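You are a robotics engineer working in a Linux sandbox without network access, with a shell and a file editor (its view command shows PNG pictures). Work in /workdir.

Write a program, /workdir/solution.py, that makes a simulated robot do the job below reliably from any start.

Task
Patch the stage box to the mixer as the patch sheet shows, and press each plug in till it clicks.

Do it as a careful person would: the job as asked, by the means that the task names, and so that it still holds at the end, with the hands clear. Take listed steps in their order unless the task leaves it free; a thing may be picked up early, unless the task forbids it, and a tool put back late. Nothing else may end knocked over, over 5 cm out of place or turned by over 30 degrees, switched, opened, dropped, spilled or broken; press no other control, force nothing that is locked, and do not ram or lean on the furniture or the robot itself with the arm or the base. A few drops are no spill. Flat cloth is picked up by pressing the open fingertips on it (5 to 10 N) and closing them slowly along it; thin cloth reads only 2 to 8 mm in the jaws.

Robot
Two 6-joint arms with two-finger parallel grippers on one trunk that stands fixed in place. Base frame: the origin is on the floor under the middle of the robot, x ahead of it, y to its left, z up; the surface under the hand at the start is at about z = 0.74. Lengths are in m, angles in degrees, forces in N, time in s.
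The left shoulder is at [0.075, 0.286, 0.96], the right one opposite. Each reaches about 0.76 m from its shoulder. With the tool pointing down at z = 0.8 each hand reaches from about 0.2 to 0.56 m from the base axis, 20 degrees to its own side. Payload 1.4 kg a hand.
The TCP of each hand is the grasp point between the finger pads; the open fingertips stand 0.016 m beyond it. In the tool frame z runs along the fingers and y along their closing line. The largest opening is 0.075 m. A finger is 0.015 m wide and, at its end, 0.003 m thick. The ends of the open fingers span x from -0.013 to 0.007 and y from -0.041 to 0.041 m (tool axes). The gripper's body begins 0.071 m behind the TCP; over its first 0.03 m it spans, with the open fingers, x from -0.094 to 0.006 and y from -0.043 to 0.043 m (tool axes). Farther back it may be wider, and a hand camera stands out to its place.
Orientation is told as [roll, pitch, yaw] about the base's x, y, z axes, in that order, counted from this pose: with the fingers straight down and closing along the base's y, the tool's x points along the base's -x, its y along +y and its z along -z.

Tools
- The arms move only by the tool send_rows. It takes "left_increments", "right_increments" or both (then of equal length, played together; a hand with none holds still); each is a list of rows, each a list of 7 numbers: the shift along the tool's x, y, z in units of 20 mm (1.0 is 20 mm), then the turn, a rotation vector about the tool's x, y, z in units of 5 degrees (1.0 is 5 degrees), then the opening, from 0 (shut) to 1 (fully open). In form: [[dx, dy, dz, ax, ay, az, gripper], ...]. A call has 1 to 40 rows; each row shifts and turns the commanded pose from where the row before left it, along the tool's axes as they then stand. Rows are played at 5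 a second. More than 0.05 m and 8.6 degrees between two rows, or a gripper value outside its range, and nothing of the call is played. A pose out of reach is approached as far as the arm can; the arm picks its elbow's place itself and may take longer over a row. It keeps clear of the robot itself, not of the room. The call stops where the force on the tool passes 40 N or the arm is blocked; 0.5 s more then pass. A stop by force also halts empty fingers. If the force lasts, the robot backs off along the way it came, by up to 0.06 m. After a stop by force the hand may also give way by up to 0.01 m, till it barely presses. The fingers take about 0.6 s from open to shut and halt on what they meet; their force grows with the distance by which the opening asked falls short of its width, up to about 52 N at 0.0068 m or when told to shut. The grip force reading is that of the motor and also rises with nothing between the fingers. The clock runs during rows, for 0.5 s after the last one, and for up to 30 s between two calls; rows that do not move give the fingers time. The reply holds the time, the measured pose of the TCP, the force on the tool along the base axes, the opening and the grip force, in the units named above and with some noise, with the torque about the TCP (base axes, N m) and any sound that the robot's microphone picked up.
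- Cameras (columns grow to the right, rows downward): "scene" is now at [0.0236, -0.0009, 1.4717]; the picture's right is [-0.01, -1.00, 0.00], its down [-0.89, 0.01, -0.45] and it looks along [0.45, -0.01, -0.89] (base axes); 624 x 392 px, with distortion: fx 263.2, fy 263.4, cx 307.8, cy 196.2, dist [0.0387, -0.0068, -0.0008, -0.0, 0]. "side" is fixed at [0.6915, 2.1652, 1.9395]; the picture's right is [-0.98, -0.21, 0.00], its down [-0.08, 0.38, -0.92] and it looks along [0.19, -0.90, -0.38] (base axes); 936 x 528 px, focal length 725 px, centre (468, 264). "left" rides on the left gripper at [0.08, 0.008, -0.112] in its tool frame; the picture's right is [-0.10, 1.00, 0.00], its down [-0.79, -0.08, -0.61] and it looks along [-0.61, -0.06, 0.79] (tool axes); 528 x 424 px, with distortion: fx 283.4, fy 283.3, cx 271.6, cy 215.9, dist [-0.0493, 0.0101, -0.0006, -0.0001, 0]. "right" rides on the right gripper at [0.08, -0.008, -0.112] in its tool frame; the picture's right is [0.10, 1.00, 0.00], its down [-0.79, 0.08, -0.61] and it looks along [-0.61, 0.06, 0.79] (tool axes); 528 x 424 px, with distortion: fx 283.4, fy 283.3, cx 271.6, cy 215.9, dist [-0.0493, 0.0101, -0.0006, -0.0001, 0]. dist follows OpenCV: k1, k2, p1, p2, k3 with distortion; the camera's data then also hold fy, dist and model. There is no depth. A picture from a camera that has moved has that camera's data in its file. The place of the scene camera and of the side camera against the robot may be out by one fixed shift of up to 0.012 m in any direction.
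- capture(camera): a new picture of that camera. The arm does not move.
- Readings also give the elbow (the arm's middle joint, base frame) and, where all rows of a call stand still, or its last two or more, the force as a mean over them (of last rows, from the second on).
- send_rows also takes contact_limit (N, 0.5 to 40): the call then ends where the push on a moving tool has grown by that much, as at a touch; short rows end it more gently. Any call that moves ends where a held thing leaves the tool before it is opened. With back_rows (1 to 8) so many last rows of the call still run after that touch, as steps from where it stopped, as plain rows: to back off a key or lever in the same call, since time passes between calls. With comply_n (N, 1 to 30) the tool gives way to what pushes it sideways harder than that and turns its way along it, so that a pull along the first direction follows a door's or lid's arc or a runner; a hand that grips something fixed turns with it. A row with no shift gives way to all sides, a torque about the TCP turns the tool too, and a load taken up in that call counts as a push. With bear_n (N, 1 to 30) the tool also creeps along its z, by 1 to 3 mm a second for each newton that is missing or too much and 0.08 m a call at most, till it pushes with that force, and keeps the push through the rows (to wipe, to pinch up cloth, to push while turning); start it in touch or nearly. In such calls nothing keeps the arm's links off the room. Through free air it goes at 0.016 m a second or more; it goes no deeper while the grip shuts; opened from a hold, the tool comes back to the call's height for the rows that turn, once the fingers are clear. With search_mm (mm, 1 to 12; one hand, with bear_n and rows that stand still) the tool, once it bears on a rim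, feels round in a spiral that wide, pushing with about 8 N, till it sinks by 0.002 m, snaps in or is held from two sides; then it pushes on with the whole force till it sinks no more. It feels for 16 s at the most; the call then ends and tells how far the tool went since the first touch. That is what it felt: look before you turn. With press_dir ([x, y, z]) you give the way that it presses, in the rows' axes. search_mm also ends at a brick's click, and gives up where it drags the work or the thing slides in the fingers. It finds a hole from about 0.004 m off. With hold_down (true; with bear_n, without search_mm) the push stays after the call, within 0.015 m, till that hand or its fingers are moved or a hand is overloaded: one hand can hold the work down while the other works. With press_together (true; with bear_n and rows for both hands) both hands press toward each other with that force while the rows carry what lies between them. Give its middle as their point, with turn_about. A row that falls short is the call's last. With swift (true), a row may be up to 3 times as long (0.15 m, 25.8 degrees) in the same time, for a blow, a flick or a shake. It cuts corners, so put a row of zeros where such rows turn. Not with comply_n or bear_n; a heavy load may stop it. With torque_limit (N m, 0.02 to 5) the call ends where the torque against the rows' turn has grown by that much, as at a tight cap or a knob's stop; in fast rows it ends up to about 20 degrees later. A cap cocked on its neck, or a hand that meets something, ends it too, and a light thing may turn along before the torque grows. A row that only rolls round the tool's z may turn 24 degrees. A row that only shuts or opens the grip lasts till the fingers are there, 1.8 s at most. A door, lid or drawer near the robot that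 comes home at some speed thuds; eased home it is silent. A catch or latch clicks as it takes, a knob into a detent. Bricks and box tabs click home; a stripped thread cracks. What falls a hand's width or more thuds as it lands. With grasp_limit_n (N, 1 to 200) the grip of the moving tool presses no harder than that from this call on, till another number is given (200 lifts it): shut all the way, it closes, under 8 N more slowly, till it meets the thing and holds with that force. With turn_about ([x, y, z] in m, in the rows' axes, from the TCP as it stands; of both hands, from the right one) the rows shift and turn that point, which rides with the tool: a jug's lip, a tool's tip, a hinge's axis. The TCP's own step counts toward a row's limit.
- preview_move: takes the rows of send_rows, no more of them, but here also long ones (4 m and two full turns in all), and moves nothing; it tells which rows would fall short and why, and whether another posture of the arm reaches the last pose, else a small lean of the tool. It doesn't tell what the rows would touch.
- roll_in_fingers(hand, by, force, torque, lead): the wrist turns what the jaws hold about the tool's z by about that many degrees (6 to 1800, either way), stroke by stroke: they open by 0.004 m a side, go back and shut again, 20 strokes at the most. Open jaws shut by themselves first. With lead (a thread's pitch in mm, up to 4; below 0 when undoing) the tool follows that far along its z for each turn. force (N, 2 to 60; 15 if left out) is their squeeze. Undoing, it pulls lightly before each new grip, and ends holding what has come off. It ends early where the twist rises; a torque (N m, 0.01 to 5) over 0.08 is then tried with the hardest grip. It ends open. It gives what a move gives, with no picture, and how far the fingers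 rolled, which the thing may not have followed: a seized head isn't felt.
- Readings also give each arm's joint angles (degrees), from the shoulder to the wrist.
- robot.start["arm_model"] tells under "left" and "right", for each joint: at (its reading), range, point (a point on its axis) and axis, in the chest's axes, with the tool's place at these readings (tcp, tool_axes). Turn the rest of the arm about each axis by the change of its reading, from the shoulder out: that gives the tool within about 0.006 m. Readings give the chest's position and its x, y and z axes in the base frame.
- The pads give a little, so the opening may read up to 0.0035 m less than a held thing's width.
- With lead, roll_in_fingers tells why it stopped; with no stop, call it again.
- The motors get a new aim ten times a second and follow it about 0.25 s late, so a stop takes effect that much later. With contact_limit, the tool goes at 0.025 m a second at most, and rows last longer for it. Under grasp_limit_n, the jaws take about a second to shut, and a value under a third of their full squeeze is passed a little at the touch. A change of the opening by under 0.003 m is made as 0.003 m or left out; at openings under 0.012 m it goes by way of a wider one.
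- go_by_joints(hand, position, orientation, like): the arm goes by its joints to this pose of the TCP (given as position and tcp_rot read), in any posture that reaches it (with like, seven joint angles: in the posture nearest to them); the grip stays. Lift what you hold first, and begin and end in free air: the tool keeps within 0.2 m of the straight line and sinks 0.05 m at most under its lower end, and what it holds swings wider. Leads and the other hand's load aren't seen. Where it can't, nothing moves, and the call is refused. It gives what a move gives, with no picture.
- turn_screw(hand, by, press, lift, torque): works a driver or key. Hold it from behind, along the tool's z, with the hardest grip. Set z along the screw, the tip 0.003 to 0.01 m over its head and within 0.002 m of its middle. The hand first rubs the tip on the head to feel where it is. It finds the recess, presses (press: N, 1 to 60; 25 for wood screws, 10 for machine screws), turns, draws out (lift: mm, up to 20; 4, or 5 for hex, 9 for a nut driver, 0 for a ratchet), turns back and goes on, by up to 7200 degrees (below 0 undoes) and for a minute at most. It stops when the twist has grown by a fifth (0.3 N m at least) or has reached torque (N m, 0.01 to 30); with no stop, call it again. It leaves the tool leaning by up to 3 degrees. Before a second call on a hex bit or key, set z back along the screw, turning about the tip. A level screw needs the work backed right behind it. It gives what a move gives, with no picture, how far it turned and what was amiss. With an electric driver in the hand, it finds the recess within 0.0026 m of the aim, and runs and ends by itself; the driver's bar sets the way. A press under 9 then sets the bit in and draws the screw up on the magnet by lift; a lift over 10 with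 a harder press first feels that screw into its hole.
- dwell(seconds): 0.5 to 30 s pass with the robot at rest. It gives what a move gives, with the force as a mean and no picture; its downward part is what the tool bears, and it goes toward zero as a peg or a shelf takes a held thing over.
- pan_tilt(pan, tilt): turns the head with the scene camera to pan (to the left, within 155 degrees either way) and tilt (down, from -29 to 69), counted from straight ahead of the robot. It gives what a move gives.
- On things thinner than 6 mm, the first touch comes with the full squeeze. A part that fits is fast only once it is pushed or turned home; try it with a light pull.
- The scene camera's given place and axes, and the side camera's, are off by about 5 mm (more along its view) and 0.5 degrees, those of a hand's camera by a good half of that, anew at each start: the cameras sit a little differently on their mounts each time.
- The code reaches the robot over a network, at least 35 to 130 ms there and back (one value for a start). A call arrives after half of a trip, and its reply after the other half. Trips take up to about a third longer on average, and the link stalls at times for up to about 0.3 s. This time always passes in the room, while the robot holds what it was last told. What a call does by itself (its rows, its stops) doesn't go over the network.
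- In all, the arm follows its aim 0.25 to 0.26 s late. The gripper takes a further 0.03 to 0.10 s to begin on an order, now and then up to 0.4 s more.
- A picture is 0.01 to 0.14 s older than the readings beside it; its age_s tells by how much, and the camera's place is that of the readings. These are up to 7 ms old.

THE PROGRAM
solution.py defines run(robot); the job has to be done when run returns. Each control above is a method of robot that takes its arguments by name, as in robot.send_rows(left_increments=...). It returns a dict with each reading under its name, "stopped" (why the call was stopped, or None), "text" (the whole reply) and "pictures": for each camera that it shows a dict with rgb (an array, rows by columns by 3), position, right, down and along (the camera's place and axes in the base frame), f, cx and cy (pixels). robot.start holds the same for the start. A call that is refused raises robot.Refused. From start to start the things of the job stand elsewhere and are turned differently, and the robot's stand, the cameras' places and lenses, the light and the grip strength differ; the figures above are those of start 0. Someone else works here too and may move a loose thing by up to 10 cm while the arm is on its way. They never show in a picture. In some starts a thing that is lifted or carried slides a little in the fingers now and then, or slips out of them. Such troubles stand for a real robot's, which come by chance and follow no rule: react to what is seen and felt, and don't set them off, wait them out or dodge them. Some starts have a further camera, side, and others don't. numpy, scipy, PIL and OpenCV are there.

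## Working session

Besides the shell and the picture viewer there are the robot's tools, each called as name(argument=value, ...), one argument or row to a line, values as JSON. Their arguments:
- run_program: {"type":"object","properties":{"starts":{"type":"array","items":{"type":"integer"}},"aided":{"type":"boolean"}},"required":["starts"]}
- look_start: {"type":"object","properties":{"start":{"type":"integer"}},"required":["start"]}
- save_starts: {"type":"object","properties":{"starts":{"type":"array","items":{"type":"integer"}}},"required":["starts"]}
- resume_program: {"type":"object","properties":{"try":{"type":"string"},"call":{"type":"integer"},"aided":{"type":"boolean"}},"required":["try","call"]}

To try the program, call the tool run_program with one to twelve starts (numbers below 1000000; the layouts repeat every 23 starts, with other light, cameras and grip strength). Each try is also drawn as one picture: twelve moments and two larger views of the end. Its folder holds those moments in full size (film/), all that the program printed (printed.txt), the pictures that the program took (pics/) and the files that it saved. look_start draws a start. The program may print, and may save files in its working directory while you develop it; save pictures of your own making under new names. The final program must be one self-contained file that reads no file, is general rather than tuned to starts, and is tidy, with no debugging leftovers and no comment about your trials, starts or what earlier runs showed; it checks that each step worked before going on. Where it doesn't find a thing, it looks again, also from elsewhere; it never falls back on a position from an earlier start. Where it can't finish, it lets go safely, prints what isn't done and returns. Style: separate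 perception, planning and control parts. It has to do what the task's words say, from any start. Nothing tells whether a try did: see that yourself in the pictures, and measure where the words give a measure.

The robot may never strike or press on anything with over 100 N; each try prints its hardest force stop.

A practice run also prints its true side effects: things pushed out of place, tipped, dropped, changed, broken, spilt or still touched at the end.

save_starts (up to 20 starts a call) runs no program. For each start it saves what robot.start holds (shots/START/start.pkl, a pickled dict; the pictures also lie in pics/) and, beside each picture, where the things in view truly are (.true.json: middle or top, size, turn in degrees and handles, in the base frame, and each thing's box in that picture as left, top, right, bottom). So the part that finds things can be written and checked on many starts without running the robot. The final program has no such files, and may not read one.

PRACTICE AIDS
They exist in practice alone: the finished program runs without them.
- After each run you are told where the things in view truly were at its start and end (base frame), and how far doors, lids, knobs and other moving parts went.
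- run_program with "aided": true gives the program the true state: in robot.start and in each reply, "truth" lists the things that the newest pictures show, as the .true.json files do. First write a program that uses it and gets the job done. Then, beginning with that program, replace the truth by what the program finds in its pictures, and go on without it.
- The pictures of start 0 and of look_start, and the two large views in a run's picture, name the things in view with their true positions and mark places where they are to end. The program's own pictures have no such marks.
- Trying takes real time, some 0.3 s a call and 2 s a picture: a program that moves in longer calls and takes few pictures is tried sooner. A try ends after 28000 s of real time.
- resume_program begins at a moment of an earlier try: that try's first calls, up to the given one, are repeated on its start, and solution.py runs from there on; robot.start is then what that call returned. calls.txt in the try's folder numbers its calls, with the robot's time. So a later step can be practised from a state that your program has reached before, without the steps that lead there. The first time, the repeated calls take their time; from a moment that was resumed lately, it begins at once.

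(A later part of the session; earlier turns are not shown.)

```bash
cd /workdir && cat src/00_head.py src/10_geometry.py src/12_gripper.py src/20_picture.py
```

```text
"""Patches the stage box to the mixer as the patch sheet shows.

The arms calibrate themselves on the two panels and the sheet is read. Each plug is then picked off the table,
passed from hand to hand until one hand holds its rear end the right way round, lined up over its socket by that
hand's camera and pressed home. Lengths are in metres and angles in radians, unless a name says otherwise.
"""
from copy import copy
from functools import lru_cache

import cv2
import numpy as np
from scipy.spatial import ConvexHull
from scipy.spatial.transform import Rotation

HANDS = ("left", "right")
OTHER = {"left": "right", "right": "left"}
SIDE = {"left": 1, "right": -1}
MM = 0.001
DEG = np.pi / 180
X, Y, Z = np.eye(3)


class Trouble(Exception):
    """A step did not work out."""


# ======================================================================================================================
# Geometry and kinematics
# ======================================================================================================================

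def unit(v):
    return v / np.maximum(np.linalg.norm(v, axis=-1, keepdims=True), 1e-12)


def turn(vector):
    """Rotation matrices of rotation vectors."""
    vector = np.asarray(vector, float)
    return Rotation.from_rotvec(vector.reshape(-1, 3)).as_matrix().reshape(vector.shape[:-1] + (3, 3))


def turn_about(axis, angle):
    return turn(np.asarray(angle, float)[..., None] * axis)


def frame(rotation=np.eye(3), position=(0, 0, 0)):
    """Poses as 4 x 4 matrices."""
    rotation, position = np.asarray(rotation, float), np.asarray(position, float)
    pose = np.zeros(np.broadcast_shapes(rotation.shape[:-2], position.shape[:-1]) + (4, 4))
    pose[..., :3, :3], pose[..., :3, 3], pose[..., 3, 3] = rotation, position, 1
    return pose


def shift(x=0.0, y=0.0, z=0.0):
    return frame(position=(x, y, z))


def inverse(pose):
    back = np.swapaxes(pose[..., :3, :3], -1, -2)
    return frame(back, -(back @ pose[..., :3, 3:])[..., 0])


def apply(pose, points):
    """Points (n x 3) or one point, carried by a pose or by each of many poses."""
    points = np.asarray(points, float)
    if points.ndim == 1:
        return pose[..., :3, :3] @ points + pose[..., :3, 3]
    return points @ np.swapaxes(pose[..., :3, :3], -1, -2) + pose[..., None, :3, 3]


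def step_pose(step):
    """The pose of a shift and a rotation vector."""
    step = np.asarray(step, float)
    return frame(turn(step[..., 3:6]), step[..., :3])


def step_between(a, b):
    """Shift and rotation vector that lead from pose a to pose b, in a's axes."""
    d = inverse(a) @ b
    vector = Rotation.from_matrix(d[..., :3, :3].reshape(-1, 3, 3)).as_rotvec()
    return np.concatenate([d[..., :3, 3], vector.reshape(d.shape[:-2] + (3,))], -1)


def separation(a, b):
    """Distance and angle between poses."""
    step = step_between(a, b)
    return np.linalg.norm(step[..., :3], axis=-1), np.linalg.norm(step[..., 3:], axis=-1)


def straight_path(a, b, count):
    """Poses evenly spaced from a (left out) to b."""
    share = np.arange(1, count + 1)[:, None] / count
    step = step_between(a, b)
    return a @ step_pose(share * step)


def facing(direction):
    """A rotation whose z axis is the given direction."""
    across = unit(np.cross(direction, X if abs(direction[0]) < 0.8 else Y))
    return np.c_[np.cross(across, direction), across, direction]


def tool_rotation(roll=0.0, pitch=0.0, yaw=0.0):
    """The tool's axes for an orientation as the robot tells it, in degrees."""
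    return Rotation.from_euler("xyz", [roll, pitch, yaw], degrees=True).as_matrix() @ np.diag([-1.0, 1, -1])


JOINT_LOW = np.array([-148, -88, 2, -88, 2, -118]) * DEG
JOINT_HIGH = np.array([173, 118, 175, 88, 178, 118]) * DEG
SHOULDER_OUT, UPPER_ARM, FOREARM, ELBOW_RISE, WRIST_LINK = 0.02, 0.264, 0.245, 0.06, 0.074
TCP_FROM_WRIST = np.array([0.044, 0, 0.166])


def arm_base(hand):
    return np.array([0.06, 0.3 * SIDE[hand], 0.96])


def arm_links(hand, joints):
    """Tool pose and the points shoulder, elbow, forearm's root, forearm's end and wrist, for joint angles (... x 6)."""
    side = SIDE[hand]
    q = np.moveaxis(np.asarray(joints, float), -1, 0)
    swing = turn_about(Z, -side * q[0])
    upper = swing @ turn_about(Y, q[1])
    fore = upper @ turn_about(Y, q[2] - np.pi / 2)
    link = fore @ turn_about(Y, q[3])
    rotation = link @ turn_about(Z, side * (q[4] - np.pi / 2)) @ turn_about(X, -side * q[5]) @ turn(Y * np.pi / 2)
    shoulder = arm_base(hand) + SHOULDER_OUT * swing[..., 0]
    elbow = shoulder + UPPER_ARM * upper[..., 2]
    root = elbow + ELBOW_RISE * fore[..., 2]
    end = root + FOREARM * fore[..., 0]
    wrist = end + WRIST_LINK * link[..., 0]
    return frame(rotation, wrist + rotation @ TCP_FROM_WRIST), np.stack([shoulder, elbow, root, end, wrist], -2)


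def forward(hand, joints):
    return arm_links(hand, joints)[0]


def solve_joints(hand, pose):
    """Joint angles for tool poses, and the margin (as an angle) to the nearest joint limit or to the stretched arm."""
    side = SIDE[hand]
    wrist = pose[..., :3, 3] - pose[..., :3, :3] @ TCP_FROM_WRIST - arm_base(hand)
    swing = np.arctan2(wrist[..., 1], wrist[..., 0])
    cos, sin = np.cos(swing)[..., None], np.sin(swing)[..., None]
    out = cos * pose[..., 0, :3] + sin * pose[..., 1, :3]
    across = cos * pose[..., 1, :3] - sin * pose[..., 0, :3]
    up = pose[..., 2, :3]
    dip = np.arctan2(-up[..., 2], out[..., 2])
    dip = np.where(dip < -2, dip + 2 * np.pi, dip)
    normal = np.sin(dip)[..., None] * out + np.cos(dip)[..., None] * up
    roll = np.arctan2(normal[..., 1], -normal[..., 0])
    reach = np.hypot(wrist[..., 0], wrist[..., 1]) - WRIST_LINK * np.cos(dip) - SHOULDER_OUT
    rise = wrist[..., 2] + WRIST_LINK * np.sin(dip)
    fore, span = np.hypot(FOREARM, ELBOW_RISE), np.maximum(np.hypot(reach, rise), 1e-6)
    inner = np.arccos(np.clip((UPPER_ARM ** 2 + fore ** 2 - span ** 2) / (2 * UPPER_ARM * fore), -1, 1))
    lift = np.arccos(np.clip((UPPER_ARM ** 2 + span ** 2 - fore ** 2) / (2 * UPPER_ARM * span), -1, 1))
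    shoulder = np.pi / 2 - np.arctan2(rise, reach) - lift
    elbow = np.pi - inner + np.arctan2(ELBOW_RISE, FOREARM)
    joints = np.stack([-side * swing, shoulder, elbow, dip - shoulder - elbow + np.pi / 2,
                       np.pi / 2 + side * np.arcsin(np.clip(across[..., 2], -1, 1)), -side * roll], -1)
    margin = np.minimum(joints - JOINT_LOW, JOINT_HIGH - joints).min(-1)
    return joints, np.minimum(margin, (UPPER_ARM + fore - span) * (0.5 * DEG / MM))


class Solid:
    """A convex solid: its bounding planes, and points on its edges."""

    def __init__(self, corners, spacing=0.02):
        corners = np.asarray(corners, float)
        hull = ConvexHull(corners)
        self.planes = np.unique(hull.equations.round(5), axis=0)
        touching = np.abs(corners @ self.planes[:, :3].T + self.planes[:, 3]) < 1e-4
        lines = [(a, b) for i, a in enumerate(corners) for j, b in enumerate(corners[:i])
                 if (touching[i] & touching[j]).sum() >= 2]
        self.points = np.vstack([corners] + [np.linspace(a, b, 2 + int(np.linalg.norm(b - a) / spacing))[1:-1]
                                             for a, b in lines])

    def gap(self, points):
        """A lower bound on the distance of points from the solid, negative inside."""
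        return (points @ self.planes[:, :3].T + self.planes[:, 3]).max(-1)

    def blocks(self, eye, points, margin):
        """Whether the solid, grown by a margin, lies between the eye and each point."""
        start = self.planes[:, :3] @ eye + self.planes[:, 3] - margin
        rate = (points - eye) @ self.planes[:, :3].T
        crossing = -start / np.where(np.abs(rate) < 1e-9, 1e-9, rate)
        enter = np.maximum(np.where(rate < 0, crossing, 0).max(-1), 0)
        return enter < np.minimum(np.where(rate >= 0, crossing, 1).min(-1), 1)


def box_corners(x, y, z):
    return np.array([(a, b, c) for a in x for b in y for c in z], float)


FULL_OPENING = 75 * MM
FINGERTIP = 16 * MM
CAMERA_MOUNT = {"left": step_pose([0.08018, 0.00765, -0.11135, -0.49633, -0.54757, 1.60148]),
                "right": step_pose([0.08079, -0.00806, -0.11138, -0.53319, -0.48375, 1.41534])}
FINGER_SECTIONS = [((-4, 7), (0, 2.5), (16,)), ((-29, 7), (0.5, 7.5), (-12,)), ((-61, 7), (2, 22), (-47,)),
                   ((-86, 7), (3, 24), (-66,))]


@lru_cache(maxsize=None)
def gripper_solids(hand, millimetres):
    """Fingers, body and camera of a gripper in its tool frame, for an opening in whole millimetres."""
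    sections = [box_corners(*section) + millimetres / 2 * Y for section in FINGER_SECTIONS]
    parts = [np.vstack(part) * (1, side, 1) for side in (-1, 1) for part in (sections[:2], sections[1:])]
    parts += [box_corners((-94, 7), (-50, 50), (-86, -64)), box_corners((-80, -8), (-36, 36), (-160, -86))]
    solids = [Solid(part * MM, 0.012 if k in (0, 2) else 0.02) for k, part in enumerate(parts)]
    camera = apply(CAMERA_MOUNT[hand], box_corners((-14, 14), (-14, 14), (-26, 2)) * MM)
    stalk = box_corners((-10, 80), (-5, 5), (-128, -116)) * MM + 8 * MM * SIDE[hand] * Y
    return solids + [Solid(stalk), Solid(camera)]


def gripper_gap(hand, opening, points):
    """How far points, given in the tool frame, are from the gripper."""
    return np.min([solid.gap(points) for solid in gripper_solids(hand, round(opening / MM))], 0)


# ======================================================================================================================
# Perception: pictures and edge fitting
# ======================================================================================================================

GRAY = np.ones(3) / 3
HUES = {"red": (-20, 12), "orange": (12, 35), "yellow": (35, 75), "green": (85, 165), "blue": (195, 250)}
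COLOUR_MIXES = {"red": (1.2, -0.8, -0.4), "orange": (1.1, -0.2, -0.9), "yellow": (0.6, 0.6, -1.2),
                "green": (-1, 2, -1), "blue": (-1.1, -0.5, 1.6)}


class Picture:
    """One camera picture. `pose` is the camera's, and `grippers` lists hand, tool pose and opening of each hand."""

    def __init__(self, data):
        self.rgb = np.asarray(data["rgb"])[..., :3]
        self.height, self.width = self.rgb.shape[:2]
        self.focal = np.array([data["f"], data.get("fy", data["f"])], float)
        self.centre = np.array([data["cx"], data["cy"]], float)
        self.distortion = np.array(data.get("dist", np.zeros(5)), float)
        u, _, v = np.linalg.svd(np.c_[data["right"], data["down"], data["along"]])
        self.pose = frame(u @ v, data["position"])
        self.grippers = []
        light = (self.rgb.astype(np.float32) / 255) ** 2.2
        self.light = cv2.GaussianBlur(light / self._white(light), (0, 0), 0.6)
        self.tones = np.minimum(self.light, 1.2) ** 0.45
        self._shades = {}

    @staticmethod
    def _white(light):
        """The colour of white. Most of any view is grey or white, so the median hue of what is not burnt out tells it."""
        pixels = light[::4, ::4].reshape(-1, 3)
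        top = pixels.max(1)
        usable = pixels[(top > 0.02) & (top < 0.93)]
        if len(usable) < 50:
            return np.ones(3, np.float32)
        cast = np.median(usable / usable.mean(1, keepdims=True), 0)
        return (cast * max(np.percentile(top / cast.max(), 90), 0.2)).astype(np.float32)

    def shade(self, colour):
        """An image of how far each pixel has a lead's colour, with its brightest and its darkest channel."""
        if colour not in self._shades:
            hue, saturation, value = cv2.split(cv2.cvtColor(self.tones, cv2.COLOR_RGB2HSV))
            low, high = HUES[colour]
            inside = ((hue - low) % 360 < high - low) * np.clip((saturation - 0.28) / 0.2, 0, 1)
            self._shades[colour] = np.dstack([inside * np.clip((value - 0.1) / 0.08, 0, 1), value, self.tones.min(2)])
        return self._shades[colour]

    def shows(self, points, margin=1.0 * MM):
        """Which points are in view and not behind a gripper."""
        seen = self.inside(self.project(points), 3)
        for hand, tool, opening in self.grippers:
            back = inverse(tool)
            eye, local = apply(back, self.pose[:3, 3]), apply(back, points)
            for solid in gripper_solids(hand, round(opening / MM)):
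                if solid.gap(eye) > 15 * MM:
                    seen &= ~solid.blocks(eye, local, margin)
        return seen

    def project(self, points):
        """Pixels of points of the base frame; far outside the picture for those not in front of the lens."""
        local = (points - self.pose[:3, 3]) @ self.pose[:3, :3]
        depth = np.maximum(local[..., 2], 1e-6)
        x, y = np.clip(local[..., 0] / depth, -2, 2), np.clip(local[..., 1] / depth, -2, 2)
        k1, k2, p1, p2, k3 = self.distortion
        r2 = x * x + y * y
        gain = 1 + r2 * (k1 + r2 * (k2 + r2 * k3))
        pixels = np.stack([x * gain + 2 * p1 * x * y + p2 * (r2 + 2 * x * x),
                           y * gain + p1 * (r2 + 2 * y * y) + 2 * p2 * x * y], -1) * self.focal + self.centre
        return np.where(((local[..., 2] > 0.01) & (r2 < 2.5))[..., None], pixels, -1000.0)

    def rays(self, pixels):
        """Unit directions in the base frame through pixels (n x 2)."""
        matrix = np.array([[self.focal[0], 0, self.centre[0]], [0, self.focal[1], self.centre[1]], [0, 0, 1]])
        flat = cv2.undistortPoints(np.asarray(pixels, float).reshape(-1, 1, 2), matrix, self.distortion)[:, 0]
        return unit(np.c_[flat, np.ones(len(flat))]) @ self.pose[:3, :3].T

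    def on_level(self, pixels, height):
        """Where the rays through pixels meet a level plane."""
        rays, eye = self.rays(pixels), self.pose[:3, 3]
        return eye + rays * ((height - eye[2]) / np.minimum(rays[:, 2], -1e-3))[:, None]

    def inside(self, pixels, margin=1):
        return ((pixels[..., 0] >= margin) & (pixels[..., 0] <= self.width - 1 - margin)
                & (pixels[..., 1] >= margin) & (pixels[..., 1] <= self.height - 1 - margin))

    def sample(self, pixels, image=None, method=cv2.INTER_LINEAR):
        image = self.light if image is None else image
        flat = pixels.reshape(-1, 2).astype(np.float32)
        width = min(len(flat), 4096)
        padded = np.resize(flat, (-(-len(flat) // width), width, 2))
        values = cv2.remap(image, padded, None, method).reshape((-1,) + image.shape[2:])
        return values[:len(flat)].reshape(pixels.shape[:-1] + image.shape[2:])

    def flatten(self, pose, x_range, y_range, pitch, image=None):
        """The plane z = 0 of a pose as an image, x upward and y to the left, and the mask of what is in view."""
        x = np.arange(x_range[1], x_range[0], -pitch) - pitch / 2
        y = np.arange(y_range[1], y_range[0], -pitch) - pitch / 2
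        pixels = self.project(pose[:3, 3] + x[:, None, None] * pose[:3, 0] + y[None, :, None] * pose[:3, 1])
        return self.sample(pixels, image), self.inside(pixels)


class Edges:
    """Points on the edges of a model: their tangent, the way to the brighter side, the colour mix in which that side
    is brighter, a weight, and whether either side may be the brighter one."""

    def __init__(self):
        self.parts = []

    def add(self, points, tangent, brighter, mix=GRAY, weight=1.0, either=False):
        points = np.atleast_2d(points)
        columns = [np.broadcast_to(np.asarray(c, float), points.shape) for c in (points, tangent, brighter, mix)]
        self.parts.append(np.hstack(columns + [np.broadcast_to([weight, either], (len(points), 2))]))

    def add_line(self, a, b, spacing, brighter, **more):
        a, b = np.asarray(a, float), np.asarray(b, float)
        count = max(1, round(np.linalg.norm(b - a) / spacing))
        self.add(a + ((np.arange(count) + 0.5) / count)[:, None] * (b - a), unit(b - a), brighter, **more)

    def add_rectangle(self, middle, along, across, spacing, bright=True, **more):
        """A rectangle of half sides `along` and `across`, brighter or darker than its surroundings."""
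        for out, side in ((along, across), (-along, across), (across, along), (-across, along)):
            short = side - 1.0 * MM * unit(side)
            self.add_line(middle + out - short, middle + out + short, spacing, unit(out) * (-1 if bright else 1), **more)

    def add_circle(self, middle, radius, count, bright=True, **more):
        out = ring(np.arange(count) * 2 * np.pi / count)
        self.add(middle + radius * out, np.cross(Z, out), -out if bright else out, **more)

    def table(self):
        return np.vstack(self.parts)


def ring(angles):
    return np.stack([np.cos(angles), np.sin(angles), np.zeros_like(angles)], -1)


def find_edges(picture, pose, edges, reach):
    """Looks for each model edge along its normal in the picture.

    Returns the normals, how far along them (in pixels) the edges were found, and weights (0: not found).
    """
    points = apply(pose, edges[:, :3])
    pixels = picture.project(points)
    tangent = unit(picture.project(points + 1e-4 * edges[:, 3:6] @ pose[:3, :3].T) - pixels)
    normal = np.c_[tangent[:, 1], -tangent[:, 0]]
    brighter = picture.project(points + 1e-4 * edges[:, 6:9] @ pose[:3, :3].T) - pixels
    normal *= np.where((brighter * normal).sum(1) < 0, -1, 1)[:, None]
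    offsets = np.arange(-reach - 1.5, reach + 1.51, 0.5)
    line = pixels[:, None] + offsets[:, None] * normal[:, None]
    light = sum(picture.sample(line + k * tangent[:, None], method=cv2.INTER_CUBIC) for k in (-0.7, 0.7)) / 2
    profile = (light * edges[:, None, 9:12]).sum(-1)
    slope, offsets = profile[:, 2:] - profile[:, :-2], offsets[1:-1]
    slope = np.where(edges[:, 13:14] > 0, np.abs(slope), slope)
    contrast = slope / np.sqrt(np.maximum(light.max(-1)[:, 1:-1], 0) + 0.02)
    peak = (slope[:, 1:-1] >= slope[:, :-2]) & (slope[:, 1:-1] > slope[:, 2:])
    merit = peak * np.minimum(contrast[:, 1:-1], 0.25) * np.exp(-(offsets[1:-1] / reach) ** 2)
    rows, best = np.arange(len(edges)), merit.argmax(1) + 1
    before, at, after = (slope[rows, best + k] for k in (-1, 0, 1))
    found = offsets[best] + 0.25 * (before - after) / np.minimum(before - 2 * at + after, -1e-9)
    weight = np.clip((contrast[rows, best] - 0.02) / 0.08, 0, 1) * (merit.max(1) > 0)
    return normal, found, weight * edges[:, 12] * picture.inside(pixels, reach + 2)


class Fit:
    """A fitted pose, its information matrix (for a shift and a turn in its own axes), and how many of the model's
    edges in view were found."""

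    def __init__(self, pose, information, count, expected):
        self.pose, self.information, self.count = pose, information, count
        self.share = count / max(expected, 1)
        self.merit = count - 0.6 * (expected - count)

    def covariance(self):
        return np.linalg.inv(self.information + np.diag([1.0] * 3 + [0.1] * 3))


def fit_pose(picture, model, pose, stiffness, reaches, prior=None):
    """Fits the pose of a model to its edges in a picture.

    `model(pose)` gives the edges to look for. The pose is drawn toward `prior` (else toward where it starts) with the
    information matrix `stiffness`. Bright areas spread a little in a picture, which is fitted too.
    """
    prior = pose if prior is None else prior
    usual_spread = spread = 0.1
    for reach in reaches:
        edges = model(pose)
        if len(edges) < 12:
            return Fit(pose, np.zeros((6, 6)), 0.0, 0.0)
        normal, found, weight = find_edges(picture, pose, edges, reach)
        target = picture.project(apply(pose, edges[:, :3])) + found[:, None] * normal
        signed = 1.0 * (edges[:, 13] == 0)
        for _ in range(3):
            points = apply(pose, edges[:, :3])
            pixels = picture.project(points + 1e-5 * np.r_[np.zeros((1, 3)), pose[:3, :3].T][:, None])
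            error = ((pixels[0] - target) * normal).sum(1) - spread * signed
            slope = ((pixels[1:] - pixels[0]) * normal).sum(2).T / 1e-5
            jacobian = np.c_[slope, np.cross(edges[:, :3], slope), -signed]
            trust = weight / (1 + (error / (0.15 + 0.15 * reach)) ** 2) / 0.4 ** 2
            data = jacobian.T @ (jacobian * trust[:, None]) + np.diag([0] * 6 + [0.15 ** -2])
            pull = jacobian.T @ (error * trust) + np.r_[stiffness @ step_between(prior, pose),
                                                        (spread - usual_spread) * 0.15 ** -2]
            step = -np.linalg.solve(data + np.pad(stiffness, (0, 1)), pull)
            pose, spread = pose @ step_pose(step[:6]), spread + step[6]
    matched = edges[(weight > 0.2 * edges[:, 12]) & (np.abs(error) < 0.9), 12].sum()
    return Fit(pose, data[:6, :6] - np.outer(data[6, :6], data[6, :6]) / data[6, 6], matched, edges[:, 12].sum())


def springs(shifts, turns, about=np.eye(4)):
    """Information matrix of a pose known to within these shifts and turns along the axes of `about`, a frame given in
    the pose's own frame."""
    back = about[:3, :3].T
    carry = np.zeros((6, 6))
    carry[:3, :3] = carry[3:, 3:] = back
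    carry[:3, 3:] = back @ np.cross(np.eye(3), about[:3, 3]).T
    spreads = np.r_[np.broadcast_to(shifts, 3), np.broadcast_to(turns, 3)]
    return carry.T @ np.diag(spreads ** -2.0) @ carry


def finger_edges():
    """The outline of the fully open fingers as the hand's own camera sees it."""
    edges = Edges()
    for side in (-1, 1):
        end, tip, kink, shoulder, back, root = (np.array([
            (7, 1, 14.5), (7, 2.5, 16), (7, 7.5, -12.3), (7, 21.8, -46.5), (-18.6, 0, -1), (-45, 1.8, -30.4)
        ]) * MM + FULL_OPENING / 2 * Y) * (1, side, 1)
        edges.add(end, Y, Z, weight=3)
        for a, b, outward in ((tip, kink, 1), (kink, shoulder, 1), (back, root, -1)):
            edges.add_line(a + 0.1 * (b - a), b - 0.1 * (b - a), 3 * MM, outward * side * Y)
    return edges.table()


def fit_mount(hand, pictures):
    """Fits the camera's pose on its gripper to the open fingers, in the mean of some pictures."""
    mean = copy(pictures[0])
    mean.light, mean.pose = np.mean([picture.light for picture in pictures], 0), CAMERA_MOUNT[hand]
    edges, stiffness = finger_edges(), springs(5 * MM, 0.25 * DEG, mean.pose)
    starts = mean.pose @ frame(position=box_corners(*[(-4 * MM, 4 * MM)] * 3)) @ inverse(mean.pose)
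    return max((fit_pose(mean, lambda _: edges, start, stiffness, (12, 8, 5, 3, 2, 2), np.eye(4)) for start in starts),
               key=lambda fit: fit.count)
```

```bash
cd /workdir && cat src/30_panels.py
```

```text
# ======================================================================================================================
# Perception: the mixer and the stage box
# ======================================================================================================================
# A panel's frame lies in its top, in the middle of its row of sockets: z up, the white marks toward -x.

PANELS = ("mixer", "stage box")
SOCKET_NAMES = {"mixer": "123456", "stage box": "ABCDEF"}
SOCKET_PITCH = 44 * MM
SOCKET_Y = (2.5 - np.arange(6)) * SOCKET_PITCH
PANEL_HEIGHT, PANEL_HALF_WIDTH, FLANGE_HEIGHT = 52 * MM, 142 * MM, 0.9 * MM
PANEL_X = {"mixer": (-155 * MM, 25 * MM), "stage box": (-58 * MM, 25 * MM)}
NOMINAL_TABLE = 0.74


def panel_edges(name):
    edges = Edges()
    for y in SOCKET_Y:
        edges.add_rectangle(np.array([-12.85 * MM, y, 1.6 * MM]), 2.25 * MM * X, 2.5 * MM * Y, 1.5 * MM)
        if name == "mixer":
            edges.add_rectangle(np.array([-29.8 * MM, y, 0]), 8.5 * MM * X, 15 * MM * Y, 3 * MM)
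            edges.add_circle(np.array([-51.8 * MM, y, 9.2 * MM]), 5.1 * MM, 10, mix=(1, -0.5, -0.5), weight=0.7)
            edges.add_circle(np.array([-76.8 * MM, y, 9.2 * MM]), 5.1 * MM, 10, mix=(-1, 0, 1), weight=0.7)
        else:
            for side in (-1, 1):
                corner = np.array([0, y + side * 13.6 * MM, FLANGE_HEIGHT])
                edges.add_line(corner - 13 * MM * X, corner + 13 * MM * X, 4 * MM, side * Y, mix=(-2, 0, 2), weight=0.7)
    if name == "stage box":
        edges.add_rectangle(np.array([-36.8 * MM, 0, 0]), 17 * MM * X, 138 * MM * Y, 4 * MM, mix=(0.7, 0.3, 0))
        edges.add_line((25 * MM, -0.135, 0), (25 * MM, 0.135, 0), 8 * MM, X, mix=(1, 0, 0), weight=0.3)
    return edges.table()


PANEL_EDGES = {name: panel_edges(name) for name in PANELS}


def panel_sketch(name, pitch):
    """A rough drawing of the far part of a panel's top, from x = 22 mm toward the robot."""
    scale = 4
    sketch = np.zeros((scale * (112 if name == "mixer" else 80), scale * 284, 3), np.float32)
    sketch[:] = (0.27, 0.27, 0.29) if name == "mixer" else (0.2, 0.35, 0.65)

    def patch(x, y, length, width, colour):
        corners = [(round(scale * (142 - y + k * width / 2)), round(scale * (22 - x + k * length / 2))) for k in (-1, 1)]
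        cv2.rectangle(sketch, *corners, colour, -1)

    if name == "stage box":
        patch(-37, 0, 34, 276, (0.9,) * 3)
    for y in SOCKET_Y / MM:
        patch(0, y, 31, 27, (0.2,) * 3)
        patch(0, y, 16, 16, (0.05,) * 3)
        patch(-13, y, 5, 5, (0.9,) * 3)
        if name == "mixer":
            patch(-30, y, 17, 30, (0.9,) * 3)
            patch(-30, y, 11, 8, (0.55,) * 3)
        else:
            patch(-31, y, 13, 10, (0.6,) * 3)
            patch(-47, y, 7, 22, (0.7,) * 3)
    return cv2.resize(sketch, None, fx=MM / scale / pitch, fy=MM / scale / pitch, interpolation=cv2.INTER_AREA)


def panel_candidates(picture, name, height, count=4):
    """Poses at which a panel's sketch matches the picture best."""
    pitch, x_range, y_range = 2.5 * MM, (-0.3, 0.27), (-0.45, 0.45)

    def detail(image):
        both = np.dstack([image.min(2), image[..., 2] - image[..., 0]])
        return both - cv2.GaussianBlur(both, (0, 0), 5)

    sketch = detail(panel_sketch(name, pitch))
    found = []
    for yaw in np.arange(-16, 17, 4) * DEG:
        for rise in (-0.012, 0, 0.012):
            plane = frame(turn(yaw * Z), (0.45, -0.05, height + rise))
            flat, seen = picture.flatten(plane, x_range, y_range, pitch, picture.tones)
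            seen = cv2.erode(seen.astype(np.uint8), np.ones((7, 7), np.uint8))
            match = cv2.matchTemplate(detail(flat) * seen[..., None], sketch, cv2.TM_CCORR)
            for _ in range(2):
                _, value, _, (column, row) = cv2.minMaxLoc(match)
                cv2.circle(match, (column, row), 8, 0, -1)
                found.append((value, plane @ shift(x_range[1] - row * pitch - 22 * MM,
                                                   y_range[1] - column * pitch - PANEL_HALF_WIDTH)))
    best = []
    for _, pose in sorted(found, key=lambda item: -item[0]):
        if all(np.linalg.norm(pose[:2, 3] - other[:2, 3]) > 0.02 for other in best):
            best.append(pose)
    return best[:count]


def fit_panel(picture, name, pose, shift_spread, turn_spread):
    """Fits a panel near a pose that is known to within the given spreads."""
    edges = PANEL_EDGES[name]
    reaches = (9, 6, 4, 3, 2, 2) if shift_spread > 3 * MM else (5, 3, 2, 2)
    return fit_pose(picture, lambda at: edges[picture.shows(apply(at, edges[:, :3]), 2 * MM)], pose,
                    springs(shift_spread, turn_spread), reaches)


def find_panel(picture, name, height):
    """Finds a panel anywhere in a picture, or None where it cannot be told from one that is a socket farther along."""
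    def best(poses, spread):
        return max((fit_panel(picture, name, pose, spread, 4 * DEG) for pose in poses), key=lambda fit: fit.merit)

    fit = best(panel_candidates(picture, name, height), 0.02)
    for _ in range(3):
        rival = best([fit.pose @ shift(y=k * SOCKET_PITCH) for k in (-2, -1, 1, 2)], 3 * MM)
        if rival.merit < fit.merit - 8:
            return fit if fit.share > 0.6 and fit.count > 80 else None
        fit = max(fit, rival, key=lambda fit: fit.merit)
    return None


def socket_pose(panel, index):
    """The pose of a plug that is home in a socket."""
    return panel @ shift(0, SOCKET_Y[index], FLANGE_HEIGHT)
```

```bash
cd /workdir && cat src/35_plugs.py
```

```text
# ======================================================================================================================
# Perception: the plugs
# ======================================================================================================================
# A plug's frame lies on its axis where the nose meets the body: z toward the cord, the white stripe toward -x.

KINDS = ("female", "male")
PANEL_OF = {"female": "stage box", "male": "mixer"}
NOSE_LENGTH, NOSE_RADIUS = {"female": 11 * MM, "male": 13.9 * MM}, {"female": 8.9 * MM, "male": 7.9 * MM}
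PLUG_RADIUS, BAND_RADIUS, BOOT_RADII = 9.9 * MM, 10.15 * MM, (9.6 * MM, 4.4 * MM)
BAND, TAIL = (22.85 * MM, 40.65 * MM), 57.2 * MM
STRIPE, STRIPE_HALF_WIDTH, STRIPE_RADIUS = (3.2 * MM, 37.8 * MM), 1.7 * MM, 10.05 * MM
AT_BAND = shift(z=np.mean(BAND))


def plug_edges(picture, pose, colour, kind, with_stripe):
    """The edges of a plug that the picture should show."""
    eye = apply(inverse(pose), picture.pose[:3, 3])
    bearing, distance = np.arctan2(eye[1], eye[0]), max(np.hypot(*eye[:2]), 0.02)
    edges, mix, silver = Edges(), COLOUR_MIXES[colour], kind == "male"
    tip = -NOSE_LENGTH[kind]

    def outline(ends, radii, count, sign, **more):
        taper = (radii[0] - radii[1]) / (ends[1] - ends[0])
        cosine = (radii[0] - taper * (eye[2] - ends[0])) / distance
        for side in (-1, 1) if abs(cosine) < 0.6 else ():
            out = ring(np.array(bearing + side * np.arccos(cosine)))
            a, b = (radius * out + z * Z for radius, z in zip(radii, ends))
            edges.add(a + np.linspace(0.15, 0.85, count)[:, None] * (b - a), unit(b - a), sign * out, **more)

    def arc(z, radius, angles, way, **more):
        edges.add(radius * ring(angles) + z * Z, np.cross(Z, ring(angles)), way * Z, **more)

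    plain = dict(either=True, weight=0.3 if silver else 0.6)
    outline((tip, 0), [NOSE_RADIUS[kind]] * 2, 4, 1, **plain)
    outline((0, BAND[0]), [PLUG_RADIUS] * 2, 8, 1, **plain)
    outline(BAND, [BAND_RADIUS] * 2, 7, -1, mix=mix)
    outline((BAND[1], TAIL), BOOT_RADII, 4, 1, weight=0.6)
    near = bearing + np.linspace(-1.1, 1.1, 11)
    bare = near[np.cos(near) > -0.85] if with_stripe else near
    arc(BAND[0], BAND_RADIUS, bare, 1, mix=mix)
    arc(BAND[1], BAND_RADIUS - 0.7 * MM, bare, -1, mix=mix)
    arc(tip, NOSE_RADIUS[kind] - 0.5 * MM, near + np.pi * (eye[2] < tip), -1, **plain)
    if abs(eye[2] - TAIL) < 0.35 * distance:
        arc(TAIL, BOOT_RADII[1], bearing + np.array([-0.25, 0, 0.25]), 1, mix=mix, weight=0.6)
    if with_stripe and np.cos(bearing) < -0.3:
        for z, way in zip(STRIPE, (1, -1)):
            edges.add(z * Z - STRIPE_RADIUS * X, Y, way * Z, mix=np.eye(3)[np.argmin(mix)], weight=4)
            edges.add(np.linspace(STRIPE[0] + 2 * MM, STRIPE[1] - 2 * MM, 15)[:, None] * Z - STRIPE_RADIUS * X
                      + way * STRIPE_HALF_WIDTH * Y, Z, -way * Y)
    table = edges.table()
    return table[picture.shows(apply(pose, table[:, :3]))]


class Likeness:
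    """How much a picture looks like a plug of some colour at each of many poses. It is sampled on a grid that is laid
    round the plug's near side, so the plug's roll does not matter; where the stripe shows, it tells the roll."""

    ALONG = np.array([-9, -4, 6, 11, 16, 20, 25.5, 28.5, 31.5, 34.5, 37, 44.5, 48.5, 52.5, 61, 66]) * MM
    ACROSS = np.r_[-13, np.arange(-9, 9.1, 1.2), 13] * MM
    NOSE, BODY, BAND, BOOT, CORD = slice(0, 2), slice(2, 6), slice(6, 11), slice(11, 14), slice(14, 16)

    def __init__(self, picture, poses, colour, unhidden=False):
        axis, origin = poses[:, :3, 2], poses[:, :3, 3]
        sight = picture.pose[:3, 3] - origin
        side = unit(np.cross(axis, sight))
        near = np.cross(side, axis)
        radius = np.interp(self.ALONG, (-2 * MM, 0, BAND[1], TAIL, 0.06), (8 * MM, 0.01, 0.01, 4 * MM, 2 * MM))
        bulge = np.sqrt(np.maximum(radius[:, None] ** 2 - self.ACROSS ** 2, 0))
        grid = np.stack(np.broadcast_arrays(self.ALONG[:, None], self.ACROSS, bulge), -1)
        points = origin[:, None] + grid.reshape(-1, 3) @ np.stack([axis, side, near], 1)
        self.shown = np.ones(bulge.shape, bool) if unhidden else picture.shows(points[0]).reshape(bulge.shape)
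        values = picture.sample(picture.project(points), picture.shade(colour)).reshape((-1,) + bulge.shape + (3,))
        coloured, bright, pale = np.moveaxis(values, -1, 0)
        inner, core, outer = np.abs(self.ACROSS) < 8 * MM, np.abs(self.ACROSS) < 3.5 * MM, np.abs(self.ACROSS) > 0.012

        level = np.maximum(self._mean(bright, self.BAND, inner, 0.5), 0.12)
        ridge = (pale[:, :, 3:-3] - 0.5 * (pale[:, :, 1:-5] + pale[:, :, 5:-1])) / level[:, None, None]
        weights = self.shown[:, 3:-3] * np.array([0] * 2 + [1] * 4 + [1.5] * 5 + [0] * 5)[:, None]
        ridge = (np.minimum(ridge, 0.6) * weights).sum(1) / np.maximum(weights.sum(0), 5)
        self.stripe = ridge.max(1)
        offset = self.ACROSS[3:-3][ridge.argmax(1)][:, None] / STRIPE_RADIUS
        back = -(offset * side + np.sqrt(1 - offset ** 2) * near)
        self.rolled = frame(np.stack([back, np.cross(axis, back), axis], -1), origin)

        front = np.where((self.shown & inner)[:6], bright[:, :6], np.nan).reshape(len(poses), -1)
        self.front = np.nan_to_num(np.sort(front)[:, int(0.4 * np.isfinite(front[0]).sum())] / level, nan=0.5)
        self.score = (np.minimum(self._mean(coloured, self.BAND, inner), 0.5) * 2 + self._mean(coloured, self.BAND, inner)
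                      - self._mean(coloured, self.BAND, outer) - 2 * self._mean(coloured, self.BODY, inner)
                      - 2 * self._mean(coloured, self.BOOT, core)
                      + np.clip(1.4 - 2 * self._mean(bright, self.BOOT, core, 0.4 * level) / level, -1, 0.7)
                      + 0.7 * np.minimum(self._mean(coloured, self.CORD, core, 0.3) * 2, 1) + 1.5 * self.stripe)

    def _mean(self, values, rows, columns, otherwise=0.0):
        shown = self.shown[rows] & columns
        return values[:, rows][:, shown].mean(1) if shown.sum() >= 3 else np.zeros(len(values)) + otherwise


def refine_likeness(picture, colour, prior, stiffness, rounds=4, count=300):
    """Searches round a pose, as far as its information matrix allows, for the best likeness to a plug."""
    random = np.random.default_rng(0)
    root = np.linalg.cholesky(np.linalg.inv(stiffness))
    centre, shape = np.zeros(6), 1.3 * np.eye(6)
    for _ in range(rounds):
        draws = np.vstack([centre, centre + random.normal(size=(count, 6)) @ shape.T])
        steps = draws @ root.T
        pivoted = np.c_[steps[:, :3] + np.cross(steps[:, 3:], AT_BAND[:3, 3]), steps[:, 3:] * (1, 1, 0)]
        poses = prior @ AT_BAND @ step_pose(pivoted) @ inverse(AT_BAND)
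        score = Likeness(picture, poses, colour).score - 0.02 * (draws ** 2).sum(1)
        best = np.argsort(-score)[:count // 15]
        centre, shape = draws[best[0]], np.linalg.cholesky(0.7 * np.cov(draws[best].T) + 0.05 * shape @ shape.T)
    return poses[best]


class PlugFit(Fit):
    """A plug's fit, with its likeness score, whether its stripe shows, and how bright its front is."""

    def __init__(self, fit, likeness, with_stripe):
        self.__dict__.update(fit.__dict__)
        self.score, self.front, self.with_stripe = likeness.score[0], likeness.front[0], with_stripe

    def kind(self):
        return "female" if self.front < 0.5 else "male"

    def good(self):
        """Whether the fit bears out a plug that was expected there."""
        return self.share > 0.66 and self.count > 18 and self.score > 2.2

    def convincing(self):
        """Whether the fit shows a plug where none was expected."""
        return self.share > 0.72 and self.count > 36 and self.score > 2.8


def fit_plug(picture, colour, kind, prior, stiffness):
    """Fits a plug near a pose with the given information matrix. Its kind may be None, for not known."""
    starts = refine_likeness(picture, colour, prior, stiffness)
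    starts = np.concatenate([starts[[0, 2, 6]], prior[None]])
    likeness = Likeness(picture, starts, colour)
    kind = kind or ("female" if likeness.front[0] < 0.5 else "male")
    with_stripe = likeness.stripe[0] > 0.25
    if with_stripe:
        starts = np.where((likeness.stripe > 0.25)[:, None, None], likeness.rolled, starts)
        roll = step_between(prior, starts[0])[5]
        if roll ** 2 * stiffness[5, 5] > 4:
            prior = prior @ frame(turn(roll * Z))
    fit = max((fit_pose(picture, lambda pose: plug_edges(picture, pose, colour, kind, with_stripe), start, stiffness,
                        (6, 4, 3, 2, 2), prior) for start in starts), key=lambda fit: fit.merit)
    return PlugFit(fit, Likeness(picture, fit.pose[None], colour), with_stripe)


def lying_poses(point, headings, slopes=0.0):
    """Poses of a plug with its band at a point and its stripe upward; the cord leaves toward each heading."""
    return frame(turn_about(Z, headings) @ turn_about(Y, np.pi / 2 - np.asarray(slopes)), point) @ inverse(AT_BAND)


def band_spots(picture, colour, height, count=40):
    """Pixels at which a patch of the colour is about as large as a plug's band would be at that height."""
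    mask = picture.shade(colour)[..., 0]
    rows, columns = np.mgrid[0:picture.height:8, 0:picture.width:8]
    points = picture.on_level(np.c_[columns.ravel(), rows.ravel()], height)
    sizes = picture.focal[0] * 2 * PLUG_RADIUS / ((points - picture.pose[:3, 3]) @ picture.pose[:3, 2])
    sizes = cv2.resize(sizes.reshape(rows.shape).astype(np.float32), mask.shape[::-1])
    merit = np.zeros_like(mask)
    for size in 13 * 1.4 ** np.arange(5):
        patch = cv2.GaussianBlur(mask, (0, 0), 0.3 * size) - cv2.GaussianBlur(mask, (0, 0), 0.9 * size)
        merit = np.where(np.abs(np.log(np.maximum(sizes, 1) / size)) < 0.18, patch, merit)
    spots = []
    while len(spots) < count:
        _, value, _, spot = cv2.minMaxLoc(merit)
        if value < 0.11:
            break
        cv2.circle(merit, spot, round(0.8 * float(sizes[spot[::-1]])), 0, -1)
        spots.append(spot)
    return spots


def guess_pose(picture, colour, spot, height, slopes):
    """The best likeness to a plug whose band shows at a pixel and is at about that height, and its pose."""
    headings, slopes, offsets = (a.ravel() for a in np.meshgrid(np.arange(0, 360, 15) * DEG, slopes, (-4 * MM, 0, 4 * MM)))
    poses = lying_poses(picture.on_level([spot], height + 6 * MM)[0], headings, slopes)
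    side = unit(np.cross(poses[:, :3, 2], -picture.rays([spot])[0]))
    poses[:, :3, 3] += offsets[:, None] * side - 7 * MM * np.cross(side, poses[:, :3, 2])
    scores = Likeness(picture, poses, colour, unhidden=True).score
    return scores.max(), poses[scores.argmax()]


def find_plugs(picture, colour, table):
    """The fits of all plugs of a colour that lie, lean or hang in a picture."""
    guesses = [(guess_pose(picture, colour, spot, table + PLUG_RADIUS, [0]),
                guess_pose(picture, colour, spot, table + 0.05, np.array([-30, 0, 40]) * DEG))
               for spot in band_spots(picture, colour, table + 0.025)]
    found = []
    for (flat_score, flat), (score, raised) in sorted(guesses, key=lambda guess: -max(guess[0][0], guess[1][0]))[:12]:
        band = apply(flat, AT_BAND[:3, 3])
        if max(flat_score, score) < 1.7 or any(np.linalg.norm(band - apply(fit.pose, AT_BAND[:3, 3])) < 0.012 for fit in found):
            continue
        fit = fit_plug(picture, colour, None, flat, springs((2.5 * MM, 4 * MM, 4 * MM), (10 * DEG, 4 * DEG, 1.0), AT_BAND))
        if fit.share < 0.85 or not fit.convincing():
            sight = frame(raised[:3, :3].T @ facing(unit(band - picture.pose[:3, 3])), AT_BAND[:3, 3])
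            other = fit_plug(picture, colour, None, raised, springs((5 * MM, 5 * MM, 0.025), 22 * DEG, sight))
            if other.convincing() and (other.merit > fit.merit + 12 or not fit.convincing()):
                fit = other
        if fit.convincing() and all(np.linalg.norm(fit.pose[:3, 3] - known.pose[:3, 3]) > 0.015 for known in found):
            found.append(fit)
    return found
```

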